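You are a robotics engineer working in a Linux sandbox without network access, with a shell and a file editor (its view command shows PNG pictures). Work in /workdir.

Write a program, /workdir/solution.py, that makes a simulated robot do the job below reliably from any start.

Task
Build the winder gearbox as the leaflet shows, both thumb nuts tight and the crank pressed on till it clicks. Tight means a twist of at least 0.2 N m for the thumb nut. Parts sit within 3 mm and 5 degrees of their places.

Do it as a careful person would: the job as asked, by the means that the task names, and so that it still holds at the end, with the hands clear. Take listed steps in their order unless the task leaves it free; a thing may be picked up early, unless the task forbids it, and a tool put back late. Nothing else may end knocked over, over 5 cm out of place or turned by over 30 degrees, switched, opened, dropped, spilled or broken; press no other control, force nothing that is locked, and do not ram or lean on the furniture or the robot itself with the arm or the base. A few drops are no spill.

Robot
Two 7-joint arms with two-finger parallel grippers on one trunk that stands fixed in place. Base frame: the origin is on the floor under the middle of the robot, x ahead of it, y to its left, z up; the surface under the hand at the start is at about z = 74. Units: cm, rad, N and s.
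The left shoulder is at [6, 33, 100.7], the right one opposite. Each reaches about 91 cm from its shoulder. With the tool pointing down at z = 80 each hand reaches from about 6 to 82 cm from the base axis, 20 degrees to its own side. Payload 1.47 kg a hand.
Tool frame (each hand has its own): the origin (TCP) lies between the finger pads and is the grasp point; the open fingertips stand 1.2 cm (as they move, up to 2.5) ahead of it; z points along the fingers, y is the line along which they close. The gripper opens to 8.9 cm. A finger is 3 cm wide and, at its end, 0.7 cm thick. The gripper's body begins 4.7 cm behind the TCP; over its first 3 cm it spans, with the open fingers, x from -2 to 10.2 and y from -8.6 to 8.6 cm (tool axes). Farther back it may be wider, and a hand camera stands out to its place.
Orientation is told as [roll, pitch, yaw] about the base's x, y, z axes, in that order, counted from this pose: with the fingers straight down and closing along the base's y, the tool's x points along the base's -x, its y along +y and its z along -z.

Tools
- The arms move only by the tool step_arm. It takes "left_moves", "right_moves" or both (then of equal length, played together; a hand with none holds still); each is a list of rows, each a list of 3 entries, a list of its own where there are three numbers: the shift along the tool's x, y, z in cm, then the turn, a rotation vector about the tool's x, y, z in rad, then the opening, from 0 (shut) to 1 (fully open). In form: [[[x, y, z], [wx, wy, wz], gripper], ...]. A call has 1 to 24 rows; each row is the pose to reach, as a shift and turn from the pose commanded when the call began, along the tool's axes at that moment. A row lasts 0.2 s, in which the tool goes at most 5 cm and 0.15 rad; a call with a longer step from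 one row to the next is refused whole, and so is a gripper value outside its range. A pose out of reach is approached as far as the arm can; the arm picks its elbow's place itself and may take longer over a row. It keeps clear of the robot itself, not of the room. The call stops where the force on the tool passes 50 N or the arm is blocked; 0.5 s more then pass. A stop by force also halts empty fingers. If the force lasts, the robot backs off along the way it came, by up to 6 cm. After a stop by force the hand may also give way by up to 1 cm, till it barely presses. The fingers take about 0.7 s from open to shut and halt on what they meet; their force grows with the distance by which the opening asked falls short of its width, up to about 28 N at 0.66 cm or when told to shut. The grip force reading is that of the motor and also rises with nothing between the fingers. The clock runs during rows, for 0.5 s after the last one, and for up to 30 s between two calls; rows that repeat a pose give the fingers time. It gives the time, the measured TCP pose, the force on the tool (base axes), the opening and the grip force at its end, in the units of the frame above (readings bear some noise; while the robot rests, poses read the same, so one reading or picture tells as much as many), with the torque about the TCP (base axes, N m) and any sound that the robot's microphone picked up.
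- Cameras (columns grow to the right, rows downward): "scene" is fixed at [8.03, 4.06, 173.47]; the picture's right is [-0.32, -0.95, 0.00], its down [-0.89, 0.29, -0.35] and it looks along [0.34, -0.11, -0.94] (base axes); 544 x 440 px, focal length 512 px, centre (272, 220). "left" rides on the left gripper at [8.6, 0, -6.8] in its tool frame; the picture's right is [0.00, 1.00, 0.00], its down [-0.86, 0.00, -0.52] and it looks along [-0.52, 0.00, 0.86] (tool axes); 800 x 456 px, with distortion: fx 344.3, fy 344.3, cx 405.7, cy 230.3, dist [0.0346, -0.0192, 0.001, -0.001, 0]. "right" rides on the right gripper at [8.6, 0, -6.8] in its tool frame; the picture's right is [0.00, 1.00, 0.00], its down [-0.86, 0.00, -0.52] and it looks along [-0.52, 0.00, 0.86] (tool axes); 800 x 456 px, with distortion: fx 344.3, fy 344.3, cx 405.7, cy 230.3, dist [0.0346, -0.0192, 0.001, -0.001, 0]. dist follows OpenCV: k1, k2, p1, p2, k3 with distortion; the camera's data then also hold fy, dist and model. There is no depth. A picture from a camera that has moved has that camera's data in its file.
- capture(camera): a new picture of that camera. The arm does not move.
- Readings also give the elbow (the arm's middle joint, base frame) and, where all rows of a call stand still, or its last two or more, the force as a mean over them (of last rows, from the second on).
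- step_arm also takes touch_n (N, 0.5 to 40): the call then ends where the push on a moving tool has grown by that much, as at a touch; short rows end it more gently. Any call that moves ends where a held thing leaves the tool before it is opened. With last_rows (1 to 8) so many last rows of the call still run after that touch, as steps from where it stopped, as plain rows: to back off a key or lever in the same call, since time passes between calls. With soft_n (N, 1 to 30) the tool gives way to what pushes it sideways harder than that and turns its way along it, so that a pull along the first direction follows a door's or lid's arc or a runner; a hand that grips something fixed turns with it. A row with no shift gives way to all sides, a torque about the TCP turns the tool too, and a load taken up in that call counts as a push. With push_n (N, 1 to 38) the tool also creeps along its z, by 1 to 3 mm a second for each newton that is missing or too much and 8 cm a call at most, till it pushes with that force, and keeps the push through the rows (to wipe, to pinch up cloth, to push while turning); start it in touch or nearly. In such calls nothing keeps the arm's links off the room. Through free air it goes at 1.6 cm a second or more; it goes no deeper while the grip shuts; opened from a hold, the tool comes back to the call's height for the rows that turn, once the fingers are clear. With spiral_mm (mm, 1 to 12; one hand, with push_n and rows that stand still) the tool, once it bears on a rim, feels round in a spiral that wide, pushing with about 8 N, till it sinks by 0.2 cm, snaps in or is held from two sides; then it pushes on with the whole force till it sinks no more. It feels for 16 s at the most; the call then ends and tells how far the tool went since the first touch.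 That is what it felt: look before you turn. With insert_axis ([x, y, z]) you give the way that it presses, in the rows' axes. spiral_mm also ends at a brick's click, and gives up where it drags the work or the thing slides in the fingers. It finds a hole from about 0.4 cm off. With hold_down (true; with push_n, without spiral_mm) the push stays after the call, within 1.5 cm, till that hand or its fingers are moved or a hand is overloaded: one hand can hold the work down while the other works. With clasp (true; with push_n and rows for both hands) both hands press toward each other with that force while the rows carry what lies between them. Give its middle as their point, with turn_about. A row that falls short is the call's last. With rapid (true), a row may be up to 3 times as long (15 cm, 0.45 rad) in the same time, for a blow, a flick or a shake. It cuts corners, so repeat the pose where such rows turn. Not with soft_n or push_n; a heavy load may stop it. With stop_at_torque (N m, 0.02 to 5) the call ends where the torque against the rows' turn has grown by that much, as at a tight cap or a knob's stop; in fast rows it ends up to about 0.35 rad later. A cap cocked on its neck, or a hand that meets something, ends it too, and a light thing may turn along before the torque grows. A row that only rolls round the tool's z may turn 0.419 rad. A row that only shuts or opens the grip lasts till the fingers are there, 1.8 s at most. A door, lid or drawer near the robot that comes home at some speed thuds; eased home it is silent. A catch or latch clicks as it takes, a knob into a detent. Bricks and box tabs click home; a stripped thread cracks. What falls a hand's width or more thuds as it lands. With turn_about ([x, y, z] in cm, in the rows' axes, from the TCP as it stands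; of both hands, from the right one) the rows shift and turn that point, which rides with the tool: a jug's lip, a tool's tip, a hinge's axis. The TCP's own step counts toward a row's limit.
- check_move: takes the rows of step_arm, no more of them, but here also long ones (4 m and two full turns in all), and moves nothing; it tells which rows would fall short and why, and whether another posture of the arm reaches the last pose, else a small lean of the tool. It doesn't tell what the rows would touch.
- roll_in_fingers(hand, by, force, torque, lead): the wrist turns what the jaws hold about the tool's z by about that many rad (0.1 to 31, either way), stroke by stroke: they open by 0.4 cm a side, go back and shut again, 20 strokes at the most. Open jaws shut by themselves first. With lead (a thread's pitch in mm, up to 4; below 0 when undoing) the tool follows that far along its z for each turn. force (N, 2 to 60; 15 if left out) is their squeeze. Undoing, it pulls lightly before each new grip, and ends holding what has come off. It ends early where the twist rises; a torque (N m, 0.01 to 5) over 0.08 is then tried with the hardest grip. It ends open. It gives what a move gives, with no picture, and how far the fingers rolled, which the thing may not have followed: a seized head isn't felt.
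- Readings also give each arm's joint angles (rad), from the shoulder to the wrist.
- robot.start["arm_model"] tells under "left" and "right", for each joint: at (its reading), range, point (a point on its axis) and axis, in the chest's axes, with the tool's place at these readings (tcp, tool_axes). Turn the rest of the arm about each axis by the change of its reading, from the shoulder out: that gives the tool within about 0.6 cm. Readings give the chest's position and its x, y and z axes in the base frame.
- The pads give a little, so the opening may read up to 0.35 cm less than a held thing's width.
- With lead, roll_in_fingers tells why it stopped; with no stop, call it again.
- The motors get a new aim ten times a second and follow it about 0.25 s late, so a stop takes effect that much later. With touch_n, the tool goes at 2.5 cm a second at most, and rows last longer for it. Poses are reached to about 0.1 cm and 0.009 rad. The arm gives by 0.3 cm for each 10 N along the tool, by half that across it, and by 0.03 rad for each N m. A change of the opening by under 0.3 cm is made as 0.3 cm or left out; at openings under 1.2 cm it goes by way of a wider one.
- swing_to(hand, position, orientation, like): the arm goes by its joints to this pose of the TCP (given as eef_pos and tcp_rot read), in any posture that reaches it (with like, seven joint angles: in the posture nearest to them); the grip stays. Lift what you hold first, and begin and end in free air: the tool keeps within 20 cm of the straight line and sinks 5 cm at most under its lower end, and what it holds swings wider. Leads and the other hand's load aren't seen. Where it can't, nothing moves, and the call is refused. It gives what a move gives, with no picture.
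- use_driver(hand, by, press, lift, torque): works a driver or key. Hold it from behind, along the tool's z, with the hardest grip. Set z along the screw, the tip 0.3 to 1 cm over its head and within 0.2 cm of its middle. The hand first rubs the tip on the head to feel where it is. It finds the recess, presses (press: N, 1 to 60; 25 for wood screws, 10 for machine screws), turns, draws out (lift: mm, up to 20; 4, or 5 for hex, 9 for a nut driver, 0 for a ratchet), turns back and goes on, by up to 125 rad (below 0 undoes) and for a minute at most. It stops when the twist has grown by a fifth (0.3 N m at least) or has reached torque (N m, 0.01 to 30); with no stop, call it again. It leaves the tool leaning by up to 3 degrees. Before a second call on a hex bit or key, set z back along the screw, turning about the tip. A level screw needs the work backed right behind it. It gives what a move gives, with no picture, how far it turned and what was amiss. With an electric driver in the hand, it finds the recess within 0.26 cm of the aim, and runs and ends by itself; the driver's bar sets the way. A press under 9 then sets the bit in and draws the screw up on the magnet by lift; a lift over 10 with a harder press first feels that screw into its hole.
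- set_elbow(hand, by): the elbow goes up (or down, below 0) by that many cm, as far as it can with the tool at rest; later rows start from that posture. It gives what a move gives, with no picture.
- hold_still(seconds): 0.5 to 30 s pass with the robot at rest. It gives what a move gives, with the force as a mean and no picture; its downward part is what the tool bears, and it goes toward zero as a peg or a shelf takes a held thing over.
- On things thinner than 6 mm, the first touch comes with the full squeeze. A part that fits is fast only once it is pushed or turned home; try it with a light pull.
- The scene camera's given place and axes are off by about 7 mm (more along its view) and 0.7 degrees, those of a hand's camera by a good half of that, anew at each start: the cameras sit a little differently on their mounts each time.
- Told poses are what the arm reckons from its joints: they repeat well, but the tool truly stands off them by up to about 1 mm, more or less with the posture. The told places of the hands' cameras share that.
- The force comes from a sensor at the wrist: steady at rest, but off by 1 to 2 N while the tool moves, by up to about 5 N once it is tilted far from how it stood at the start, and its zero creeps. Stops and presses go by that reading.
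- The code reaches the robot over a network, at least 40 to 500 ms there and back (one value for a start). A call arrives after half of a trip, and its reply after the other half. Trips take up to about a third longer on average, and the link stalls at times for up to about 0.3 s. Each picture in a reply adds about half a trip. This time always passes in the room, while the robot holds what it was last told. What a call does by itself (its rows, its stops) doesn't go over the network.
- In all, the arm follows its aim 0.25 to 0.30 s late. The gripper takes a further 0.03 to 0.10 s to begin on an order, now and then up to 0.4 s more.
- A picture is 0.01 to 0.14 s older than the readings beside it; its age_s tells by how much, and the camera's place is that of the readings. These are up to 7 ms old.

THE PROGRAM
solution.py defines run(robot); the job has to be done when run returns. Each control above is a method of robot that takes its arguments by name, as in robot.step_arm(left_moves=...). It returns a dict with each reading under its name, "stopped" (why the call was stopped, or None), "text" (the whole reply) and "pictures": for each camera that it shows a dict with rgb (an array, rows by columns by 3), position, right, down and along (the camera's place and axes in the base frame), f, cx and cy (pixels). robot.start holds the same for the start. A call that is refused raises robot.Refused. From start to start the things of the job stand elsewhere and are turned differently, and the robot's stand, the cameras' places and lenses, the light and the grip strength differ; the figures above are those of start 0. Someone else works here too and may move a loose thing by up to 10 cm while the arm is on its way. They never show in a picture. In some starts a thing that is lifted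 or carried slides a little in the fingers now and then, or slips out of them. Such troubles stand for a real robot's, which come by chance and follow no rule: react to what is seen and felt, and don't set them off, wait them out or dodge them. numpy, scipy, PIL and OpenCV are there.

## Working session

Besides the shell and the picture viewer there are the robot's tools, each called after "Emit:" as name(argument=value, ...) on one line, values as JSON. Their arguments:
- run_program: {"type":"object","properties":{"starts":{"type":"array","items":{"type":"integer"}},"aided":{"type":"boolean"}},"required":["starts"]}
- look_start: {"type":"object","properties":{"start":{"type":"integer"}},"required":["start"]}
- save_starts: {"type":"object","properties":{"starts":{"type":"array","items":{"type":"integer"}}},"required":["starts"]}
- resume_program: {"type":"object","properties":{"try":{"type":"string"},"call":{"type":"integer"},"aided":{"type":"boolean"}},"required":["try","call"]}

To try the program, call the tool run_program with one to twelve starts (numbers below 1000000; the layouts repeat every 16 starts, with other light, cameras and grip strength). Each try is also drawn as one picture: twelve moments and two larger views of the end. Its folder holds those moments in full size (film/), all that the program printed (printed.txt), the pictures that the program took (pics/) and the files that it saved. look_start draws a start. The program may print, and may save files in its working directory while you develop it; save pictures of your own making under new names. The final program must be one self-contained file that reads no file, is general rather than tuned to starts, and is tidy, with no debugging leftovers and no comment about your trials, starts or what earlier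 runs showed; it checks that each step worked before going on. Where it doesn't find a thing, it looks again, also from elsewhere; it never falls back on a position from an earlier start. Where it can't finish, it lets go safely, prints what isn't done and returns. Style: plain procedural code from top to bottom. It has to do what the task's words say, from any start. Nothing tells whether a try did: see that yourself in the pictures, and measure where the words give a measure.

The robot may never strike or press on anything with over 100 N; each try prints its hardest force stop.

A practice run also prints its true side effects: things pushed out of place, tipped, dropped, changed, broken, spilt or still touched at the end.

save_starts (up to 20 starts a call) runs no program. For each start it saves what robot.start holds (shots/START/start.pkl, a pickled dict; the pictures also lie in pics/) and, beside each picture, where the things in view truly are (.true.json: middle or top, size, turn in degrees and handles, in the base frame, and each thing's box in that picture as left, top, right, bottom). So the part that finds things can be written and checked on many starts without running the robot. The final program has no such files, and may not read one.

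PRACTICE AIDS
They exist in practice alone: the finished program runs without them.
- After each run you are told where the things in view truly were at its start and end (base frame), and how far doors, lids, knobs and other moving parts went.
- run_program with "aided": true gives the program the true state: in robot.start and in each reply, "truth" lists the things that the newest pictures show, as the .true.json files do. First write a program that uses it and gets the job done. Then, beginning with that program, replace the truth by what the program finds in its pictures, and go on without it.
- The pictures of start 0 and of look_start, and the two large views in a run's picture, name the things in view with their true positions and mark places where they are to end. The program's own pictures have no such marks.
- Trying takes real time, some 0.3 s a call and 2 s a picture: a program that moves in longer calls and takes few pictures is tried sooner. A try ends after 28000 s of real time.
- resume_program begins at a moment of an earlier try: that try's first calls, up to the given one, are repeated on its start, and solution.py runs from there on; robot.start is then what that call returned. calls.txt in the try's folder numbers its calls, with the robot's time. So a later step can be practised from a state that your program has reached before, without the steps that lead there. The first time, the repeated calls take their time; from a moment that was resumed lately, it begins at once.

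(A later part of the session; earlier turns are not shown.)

```bash
cd /workdir; ls; ls work src; wc -l src/*; cat work/rs.sh work/final.sh work/build.sh; cat work/e9.py; cat work/wrap.py
```

```text
pics
runs
shots
solution.py
src
start0
work
src:
10_geometry.py
20_shapes.py
30_views.py
35_finding.py
40_arm.py
45_room.py
50_moves.py
55_survey.py
60_fetching.py
70_fitting.py

work:
a.py
brief.sh
build.sh
c_left0.npy
c_right0.npy
cal_l.py
cal_off.py
cols.pkl
dev.py
e1.py
e10.py
e11.py
e12.py
e13.py
e2.py
e3.py
e4.py
e5.py
e6.py
e7.py
e8.py
e9.py
ed.py
fake.py
final.sh
final_038.py
full.sh
leaf0.png
leaf1.png
leaf2.png
leaf3.png
leaf4.png
leaf5.png
leaf6.png
lib0.py
lib1.py
m.png
m2.png
meas.py
mont.py
o1.txt
o2.txt
p.py
p1.py
p2.py
rs.sh
s.sh
sc0.png
sc1.png
sc2.png
sc3.png
src_026
src_032
src_037
src_038
t1.py
t10.py
t11.py
t12.py
t2.py
t20.py
t21.py
t22.py
t23.py
t3.py
t4.py
t5.py
t6.py
t7.py
t8.py
t9.py
t_elbow.py
t_sp.py
wrap.py
    95 src/10_geometry.py
   113 src/20_shapes.py
   240 src/30_views.py
   247 src/35_finding.py
    86 src/40_arm.py
    90 src/45_room.py
   215 src/50_moves.py
   219 src/55_survey.py
   464 src/60_fetching.py
   288 src/70_fitting.py
  2057 total
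#!/bin/bash
# rs.sh script run step last : build for a resume and tell the call number
cd /workdir; sed -i "1s/.*/RESUME=('$2',$3); LAST=$4/" work/$1.py; [ "$2" = none ] && sed -i "1s/.*/RESUME=None; LAST=$4/" work/$1.py; work/build.sh $1; [ "$2" = none ] || grep "CHECKPOINT $3 " runs/$2/log.txt
#!/bin/bash
cd /workdir; python - <<'PY'
import glob
parts=[open(f).read().strip('\n') for f in sorted(glob.glob('src/*.py'))]
open('solution.py','w').write('\n\n\n'.join(parts)+'\n')
PY
python -c "import ast;ast.parse(open('solution.py').read())"; wc solution.py
#!/bin/bash
cd /workdir; for f in src/*.py; do cat $f; echo; echo; done > /tmp/_s.py; cat /tmp/_s.py work/wrap.py work/$1.py > solution.py; python3 -c "import ast;ast.parse(open('/workdir/solution.py').read())"
RESUME=None; LAST=15
_run, _install, _begin, _survey, ALL = run, install, begin, survey, list(STEPS)
SEEN=set()
def install(*step):
    k=ALL.index(step)
    if k not in SEEN: SEEN.add(k); checkpoint(str(k))
    return _install(*step)
def survey():
    if not RESUME: _survey(); tell_parts()
def begin(robot):
    if RESUME: restore(robot,'/workdir/runs/%s/ck_%d.pkl'%RESUME); state.setdefault('heard','')
    else: _begin(robot)
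_print=print
def print(*a,**k):
    if k: return _print(*a,**k)
    note('>>',*a)
    if not a[0].startswith('Trouble'): _print(*a)
def run(robot):
    STEPS[:]=ALL[RESUME[1] if RESUME else 0:LAST]
    try: _run(Spy(robot)); checkpoint('end'); note('CPU',_time.process_time())
    except Exception: note(traceback.format_exc()); _print('CRASH')
# ---- development wrapper: logs, pictures, checkpoints ----
import pickle, time as _time, traceback
np.set_printoptions(precision=3, suppress=True, linewidth=220)
LOG = open('log.txt', 'w'); CALLS = [0]; VIEWS = [0]
def note(*a):
    print(*a, file=LOG, flush=True)
class Spy:
    def __init__(s, robot): s.r = robot; s.Refused = robot.Refused; s.start = robot.start
    def __getattr__(s, name):
        def f(**kw):
            CALLS[0] += 1
            try: r = getattr(s.r, name)(**kw)
            except s.r.Refused as e:
                CALLS[0] -= 1; note('  %s REFUSED %s' % (name, e), {k: np.round(v, 3) if k != 'hand' else v for k, v in kw.items()} if name == 'swing_to' else ''); raise
            if name == 'capture':
                s.pic = r['pictures'][kw['camera']]; return r
            h = kw.get('hand') or ('left' if 'left_moves' in kw else 'right')
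            g = {k: v for k, v in kw.items() if k not in ('left_moves', 'right_moves', 'hand', 'position', 'orientation', 'like')}
            extra = ' | '.join(l for l in r['text'].split('\n') if l.strip() and not l.startswith(('left', 'right', 'chest', 'time', 'stopped')))
            if name == 'check_move': note('  check', r['text']); return r
            note('  #%d %.0fs %s %s' % (CALLS[0], r['time'], name[:4], h[0]), r[h + '_eef_pos'], r[h + '_tcp_rot'], 'F', r[h + '_wrist_force'], 'Mz', r[h + '_moment'][2], 'w', r[h + '_grip_width'], g or '', (r['stopped'] or '').split('; the commanded')[0], extra[:260], 'q', np.array(r[h + '_joint angles']))
            return r
        return f
_look = look
def look(hand):
    v = _look(hand); VIEWS[0] += 1; v['id'] = VIEWS[0]
    p = dict(state['robot'].pic); p['rgb'] = cv2.imencode('.png', p['rgb'])[1]
    pickle.dump((hand, p, state['correction'][hand], state['balance'][hand], v['tool'], v['width']), open('v%03d.pkl' % VIEWS[0], 'wb'))
    note('  view', VIEWS[0], hand)
    return v
def rel(T): return (T[:3, 3], T[:3, 2], round(float(heading(T[:3, 0])), 3))
def spy_on(name, before=None, after=None):
    f = globals()[name]
    def g(*a, **k):
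        b = before(*a, **k) if before else None
        r = f(*a, **k)
        if after: after(b, r, *a, **k)
        return r
    globals()[name] = g
spy_on('fit_in_view', None, lambda b, r, view, kind, T, *a, **k: note('     fit', kind, round(r[1], 2), *rel(inverse(view['tool']) @ r[0])))
spy_on('see_held', lambda h, v: note('   held was', *rel(state['held'][h]['pose']), 'tool-aim', (v['tool'] - state['aim'][h])[:3, 3]), lambda b, r, h, v: note('   held now', *rel(state['held'][h]['pose'])))
spy_on('move_base', lambda c: note('   base moves', (c @ state['base'] - state['base'])[:2, 3], round(rotvec_of(c[:3, :3])[2], 4)))
spy_on('pick_up', lambda p, g: note('PICK', p['kind'], *rel(p['pose']), g['hand'], g['sequel'], g['point'], round(g['cost'], 1), np.round(yaw_and_lean(g['tool'][:3, :3])[0], 2), yaw_and_lean(g['tool'][:3, :3])[1]))
spy_on('check_place', None, lambda b, r, p, v: note('   at', *rel(p['pose'])))
spy_on('bring_over', lambda h, p, e: note('FIT', state['held'][h]['part']['kind'], p, h), lambda b, r, *a: note('   goal', r[:3, 3]))
spy_on('feel_top', None, lambda b, r, *a, **k: note('   TOP off', round(r, 3)))
spy_on('put_down', lambda *a: note('PUT DOWN')); spy_on('hand_over', lambda *a: note('HAND OVER'))
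spy_on('candidates', None, lambda b, r, v, k, c, s: note('   candidates', k, [x.get('id') for x in v], [(round(float(a), 2), *middle_of(k, T).round(1).tolist(), round(float(T[2, 2]), 2)) for a, T in r[:max(3, c + 1)]]))
spy_on('search', lambda k: lost_parts() and note('SEARCH', [p['kind'] for p in lost_parts()]))
def checkpoint(name):
    pickle.dump(({k: v for k, v in state.items() if k not in ('robot', 'now')}, CALLS[0], VIEWS[0]), open('ck_%s.pkl' % name, 'wb'))
    note('CHECKPOINT', name, 'call', CALLS[0])
def restore(robot, path):
    s, CALLS[0], VIEWS[0] = pickle.load(open(path, 'rb')); state.update(s); state.update(robot=robot, now=robot.start); state.setdefault('denied', []); [(p.setdefault('tried', []), p.setdefault('retries', 0)) for p in state['parts']]
def tell_parts():
    for p in state['parts']:
        T = p['pose']
        note('   ', p['kind'], None if T is None else (apply(T, (body_of(p['kind']).min(0) + body_of(p['kind']).max(0)) / 2), round(np.degrees(np.arccos(min(1, T[2, 2]))))))
```

```bash
cd /workdir; cat src/70_fitting.py
```

```text
# ---------------------------------------------------------------------------------------------
# Fitting the parts
# ---------------------------------------------------------------------------------------------

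SHAFTS = (SEAT_PITCH, 0.0, -SEAT_PITCH)
SHAFT_TOPS = (7.45, 7.45, 9.3)
# The leaflet's steps: the part, its place (along the base and up), and the height at which it first meets others.
STEPS = ([("bearing", x, 1.5, BLOCK_TOP) for x in SHAFTS] + [(gear, x, 1.4, 2.6) for gear, x in zip(GEARS, SHAFTS)]
         + [("spacer", side * STUD_PITCH, BLOCK_TOP, STUD_TOP) for side in (1, -1)] + [("plate", 0.0, 6.0, STUD_TOP)]
         + [("bearing", x, 6.4, top) for x, top in zip(SHAFTS, SHAFT_TOPS)]
         + [("thumb nut", side * STUD_PITCH, 6.9, STUD_TOP) for side in (1, -1)] + [("crank", -SEAT_PITCH, 8.0, 9.3)])
# How far below its place a part is aimed, the slack in that, and the twist by which it is worked in.
WORKING_IN = {"gear": (0.3, 0.68, 0.15), "spacer": (0.3, 0.55, 0), "plate": (0.3, 0.5, 0.012), "crank": (0.1, 0.55, 0)}
# Where a fitted part is felt: its height there, the opening of the fingers, and the force that presses it home.
TOPS = {"bearing": (0.8, 1.45, 5), "plate": (0.9, 2.6, 5), "thumb nut": (1.2, 1.2, 0), "crank": (1.98, 0, 0),
        **{gear: (height_of(gear), 0, 0) for gear in GEARS}}
NUT_TORQUE, NUT_LEAD = 0.3, 1.25


def move_base(change):
    state["base"] = change @ state["base"]
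    for hand in HANDS:
        state["base by"][hand] = change @ state["base by"][hand]
    for part in state["parts"]:
        if part["placed"]:
            part["pose"] = change @ part["pose"]


def base_in_view(hand, view, guess):
    """Fits the base from a guess at its pose and notes where it stands. Tells whether it was found."""
    old = state["base by"][hand]
    blockers = [(guess @ inverse(old) @ p["pose"], BULK[p["kind"]]) for p in state["parts"] if p["placed"]]
    if hand in state["held"]:
        blockers.append((view["tool"] @ state["held"][hand]["pose"], BULK[state["held"][hand]["part"]["kind"]]))
    T, share, count = fit_pose([view], "base", guess, (0.2, 0.2, 0, 0, 0, 0.01), (10, 5, 2, 2), blockers=blockers)
    if share > 0.55 and count > 40:
        move_base(T @ inverse(old))
    return share > 0.55 and count > 40


def find_base(hand):
    """Looks for the base from elsewhere; it stands loose and may have slid."""
    for distance in (18, 24):
        for view in look_around(hand, apply(state["base"], [0, DOT_SIDE, BLOCK_TOP]), 2, distance, 6.0):
            if any(base_in_view(hand, view, guess) for guess in [state["base by"][hand]] + base_guesses(view)):
                return
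    raise Trouble("the base is not to be seen")


def bring_beside(hand, place):
    """Carries the held part to where the camera sees both it and the base. Returns the tool's rough pose at the place."""
    kind = state["held"][hand]["part"]["kind"]
    goals, postures = fitting_poses(hand, kind, place)
    if len(goals) == 0:
        state["held"][hand]["sequel"] = "put down"
        raise Trouble(f"the {hand} hand does not reach the place of the {kind}")
    cameras = (inverse(state["base"]) @ goals @ CAMERA)[:, 0]
    k = np.argmin(np.abs(cameras) + 0.1 * np.abs(postures - joints(hand)).max(1))
    above = shifted(goal_for(hand, state["base by"][hand] @ frame(place), goals[k]), UP * (ABOVE_ALL - place[2]))
    beside = shifted(above, -state["base"][:3, 1] * (10.5 if kind == "plate" else 7.0))
    park(OTHER[hand])
    travel(hand, beside, follow(hand, follow(hand, postures[k], above)[0], beside)[0][0])
    return goals[k]


def bring_over(hand, place, entry):
    """Carries the held part to just above the height at which it enters, lined up by a picture.
    Returns the tool's pose with the part in its place."""
    for looked_around in (False, True):
        rough = bring_beside(hand, place)
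        view = look(hand)
        if not see_held(hand, view):
            raise Trouble(f"the {state['held'][hand]['part']['kind']} does not sit in the fingers as it should")
        if base_in_view(hand, view, state["base by"][hand]) or looked_around:
            break
        find_base(hand)
    goal = goal_for(hand, state["base by"][hand] @ frame(place), rough)
    glide(hand, shifted(goal, UP * (ABOVE_ALL - place[2])))
    lower(hand, goal[2, 3] + entry - place[2] + 0.35, 0.45)
    return goal


def held_axis(hand):
    return apply(state["aim"][hand], state["held"][hand]["pose"][:3, 3] if hand in state["held"] else np.zeros(3))


def wiggle(hand, radius, twist, force):
    """Presses down lightly while the hand goes twice round a small circle and twists to and fro."""
    start, axis = state["aim"][hand], held_axis(hand)
    sizes = np.minimum(np.minimum(np.arange(1, 25) / 4, np.arange(23, -1, -1) / 2), 1)
    play(hand, [shifted(turned(start, turn(UP * twist * size * np.sin(0.4 * k)), axis), radius * size * level(0.62 * k))
                for k, size in enumerate(sizes)], push_n=force)


def work_in(hand, z, slack, twist):
    """Lowers the held part till the TCP is within slack of height z, and works it in where it meets a rim."""
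    for radius, force in ((0.14, 3), (0.24, 3), (0.34, 4), (0.15, 6), (None, 7)):
        if lower(hand, z, force=force) < slack:
            return
        if radius:
            wiggle(hand, radius, twist, force + 0.5)
            if tool(hand)[2, 3] - z < slack:
                return
    raise Trouble(f"the {state['held'][hand]['part']['kind']} does not go in")


def hop_in(hand, z, slack):
    """Lowers the held part at its aim and then at places round it, lifting it in between, till the TCP gets within
    slack of height z. A shaft that stands loose would follow a part that slides on it."""
    aim = state["aim"][hand]
    rings = [radius * level(2 * np.pi * k / count) for radius, count in ((0.16, 6), (0.32, 10)) for k in range(count)]
    for by in [0 * UP] + rings:
        if by.any():
            rise(hand, 0.2)
            glide(hand, shifted(aim, by + UP * (state["aim"][hand] - aim)[2, 3]))
        if lower(hand, z, force=2.5) < slack:
            return
    raise Trouble(f"the {state['held'][hand]['part']['kind']} does not go in")


def start_nut(hand, z):
    """Sets the held nut on its stud and gives it the first turn. One that slides down to height z is the wrong way up."""
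    if lower(hand, z, 0.06, 2.5) > 0.2:
        wiggle(hand, 0.1, 0, 3)
    if tool(hand)[2, 3] - z < 0.2:
        held, over = state["held"][hand], frame((0, 0, 1.2), turn([np.pi, 0, 0]))
        held.update(pose=held["pose"] @ over, lays=[over[:3, :3]], sequel="put down")
        raise Trouble("the thumb nut does not take the thread this way up")
    start, axis = state["aim"][hand], held_axis(hand)
    play(hand, [turned(start, turn(-UP * 0.108 * k), axis) for k in range(1, 25)], push_n=4)


def insert(hand, kind, place, entry):
    """Sets the held part into its place and lets go of it."""
    z = bring_over(hand, place, entry)[2, 3]
    state["heard"] = ""
    if kind == "bearing":
        hop_in(hand, z + 0.3, 0.35)
    elif kind == "thumb nut":
        start_nut(hand, z)
    else:
        deeper, slack, twist = WORKING_IN.get(kind, WORKING_IN["gear"])
        work_in(hand, z - deeper, slack, twist)
    return let_go(hand, state["base"] @ frame(place + UP * max(tool(hand)[2, 3] - z, 0)))


def go_over(hand, x, z):
    """Stands the tool upright and takes it, at its height, over a point of the base. Returns that point's height."""
    point = apply(state["base by"][hand], (x, 0, z))
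    glide(hand, frame(np.append(point[:2], state["aim"][hand][2, 3]), tool_axes(yaw_and_lean(state["aim"][hand][:3, :3])[0])))
    return point[2]


def feel_top(hand, x, top, width, force=0):
    """Sets the fingertips, so far apart, on a fitted part and presses it home if it stands high.
    Returns how much higher it is than it should be."""
    rise(hand, max(0.0, TABLE_Z + top + 1.2 + fingertip(width) - state["aim"][hand][2, 3]))
    set_fingers(hand, width)
    z = go_over(hand, x, top + fingertip(width))
    lower(hand, z + 0.7, 0.45)
    lower(hand, z - 0.7, force=3)
    for radius in (0.15, 0.3, 0.45):
        if force and tool(hand)[2, 3] - z > 0.12:
            wiggle(hand, radius, 0, force)
    return tool(hand)[2, 3] - z


def roll(hand):
    """Turns the nut between the fingers, stroke by stroke. Tells whether the twist reached the torque.
    The elbow sinks where the wrist comes to its stop; then the open fingers turn back and it is raised again."""
    elbow = reading(hand, "elbow")[2]
    call("roll_in_fingers", hand, state["aim"][hand], hand=hand, by=31, force=15, torque=NUT_TORQUE, lead=NUT_LEAD)
    tight = "rose to the torque" in state["now"]["text"]
    state["aim"][hand], state["asked"][hand] = tool(hand), opening(hand)
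    if reading(hand, "elbow")[2] < elbow - 6:
        glide(hand, state["aim"][hand] @ frame(axes=turn([0, 0, -2.2])))
        raise_elbow(hand, elbow - reading(hand, "elbow")[2])
        state["aim"][hand] = tool(hand)
    return tight


def tighten(hand, part, x):
    """Runs a nut down its stud. Tells whether it took the torque."""
    width, tips = TOP_GRIPS["thumb nut"]
    set_fingers(hand, width + PLAY)
    lower(hand, go_over(hand, x, part["pose"][2, 3] - TABLE_Z + 0.2 + tips + fingertip(width)), 0.3)
    return roll(hand) or roll(hand)


def clicked():
    return "snap" in state["heard"] or "click" in state["heard"]


def finish(hand, part, place):
    """Presses or turns home a part that has been set into its place, and feels whether it is at its height."""
    kind, x, z = part["kind"], place[0], place[2]
    home = kind != "thumb nut" or tighten(hand, part, x)
    off = 0.0 if kind == "spacer" else feel_top(hand, x, z + TOPS[kind][0], *TOPS[kind][1:])
    if kind == "crank":
        for force in (30, 38):
            if not clicked() and abs(off) < 0.6:
                rest(hand, 14, push_n=force)
                rest(hand, 10, push_n=1.5)
        home, off = clicked(), 0.0 if clicked() else off
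    low, high = (-0.5, 0.3) if kind in GEARS else (-0.3, 0.2)
    part["placed"] = bool(home and low < off < high)
    part["pose"] = state["base"] @ frame(place + UP * max(off, 0) * (not part["placed"]))
    if not part["placed"]:
        raise Trouble(f"the {kind} is not home, and {off:.1f} cm off its height")


# ---------------------------------------------------------------------------------------------
# The job
# ---------------------------------------------------------------------------------------------

def draw_back():
    """Takes each hand up and out of whatever it is in, an empty one first."""
    for hand in sorted(HANDS, key=lambda h: h in state["held"]):
        for _ in range(2):
            try:
                close = tool(hand)[2, 3] < TABLE_Z + ABOVE_ALL or np.linalg.norm((tool("left") - tool("right"))[:3, 3]) < 12
                if hand not in state["held"] and close and tool(hand)[2, 2] > -0.98:
                    glide(hand, backed(state["aim"][hand], 7), 1.0)
                lowest = apply(state["aim"][hand], np.vstack([gripper_points(opening(hand)), load_of(hand)]))[:, 2].min()
                if lowest < TABLE_Z + ABOVE_ALL - 0.3:
                    rise(hand, TABLE_Z + ABOVE_ALL - lowest)
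                break
            except Trouble as trouble:
                print(f"While drawing back: {trouble}.")


def attempt(action, times):
    """Runs an action till it works; after the last failure its trouble is passed on."""
    for left in reversed(range(times)):
        try:
            return action()
        except Trouble as trouble:
            print(f"Trouble: {trouble}.")
            if left == 0:
                raise
        finally:
            draw_back()


def install(kind, x, z, entry):
    """One of the leaflet's steps. A part that is in its place but not home is worked at again before it is taken out."""
    place = np.array([x, 0.0, z])
    fitters = [hand for hand in HANDS if len(fitting_poses(hand, kind, place)[0])]
    if not fitters:
        raise Trouble(f"no hand reaches the place of the {kind}")
    if kind in TOPS and not state["held"]:
        search(kind)
        for part in loose_parts(kind):
            T = inverse(state["base"]) @ part["pose"]
            if part["retries"] < 2 and np.linalg.norm(T[:3, 3] - place) < 0.7 and abs(T[2, 2]) > 0.95:
                hand = fitters[part["retries"] % len(fitters)]
                goals, postures = fitting_poses(hand, kind, place)
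                part["retries"] += 1
                park(OTHER[hand])
                travel(hand, backed(goals[0], ABOVE_ALL - z), postures[0])
                return finish(hand, part, place)
    hand = fetch(kind, fitters)
    finish(hand, insert(hand, kind, place, entry), place)


def withdraw(hand):
    if hand in state["held"]:
        put_down(hand, [])
    park(hand)


def run(robot):
    begin(robot)
    left = list(STEPS)
    try:
        attempt(survey, 3)
        while left:
            attempt(lambda: install(*left[0]), 12)
            left.pop(0)
    except Trouble:
        print("Not fitted: " + ", ".join(step[0] for step in left) + ".")
    else:
        print("The gearbox is built: both thumb nuts are tight and the crank has clicked.")
    for hand in HANDS:
        try:
            attempt(lambda: withdraw(hand), 3)
        except Trouble:
            print(f"The {hand} hand could not be cleared.")
```

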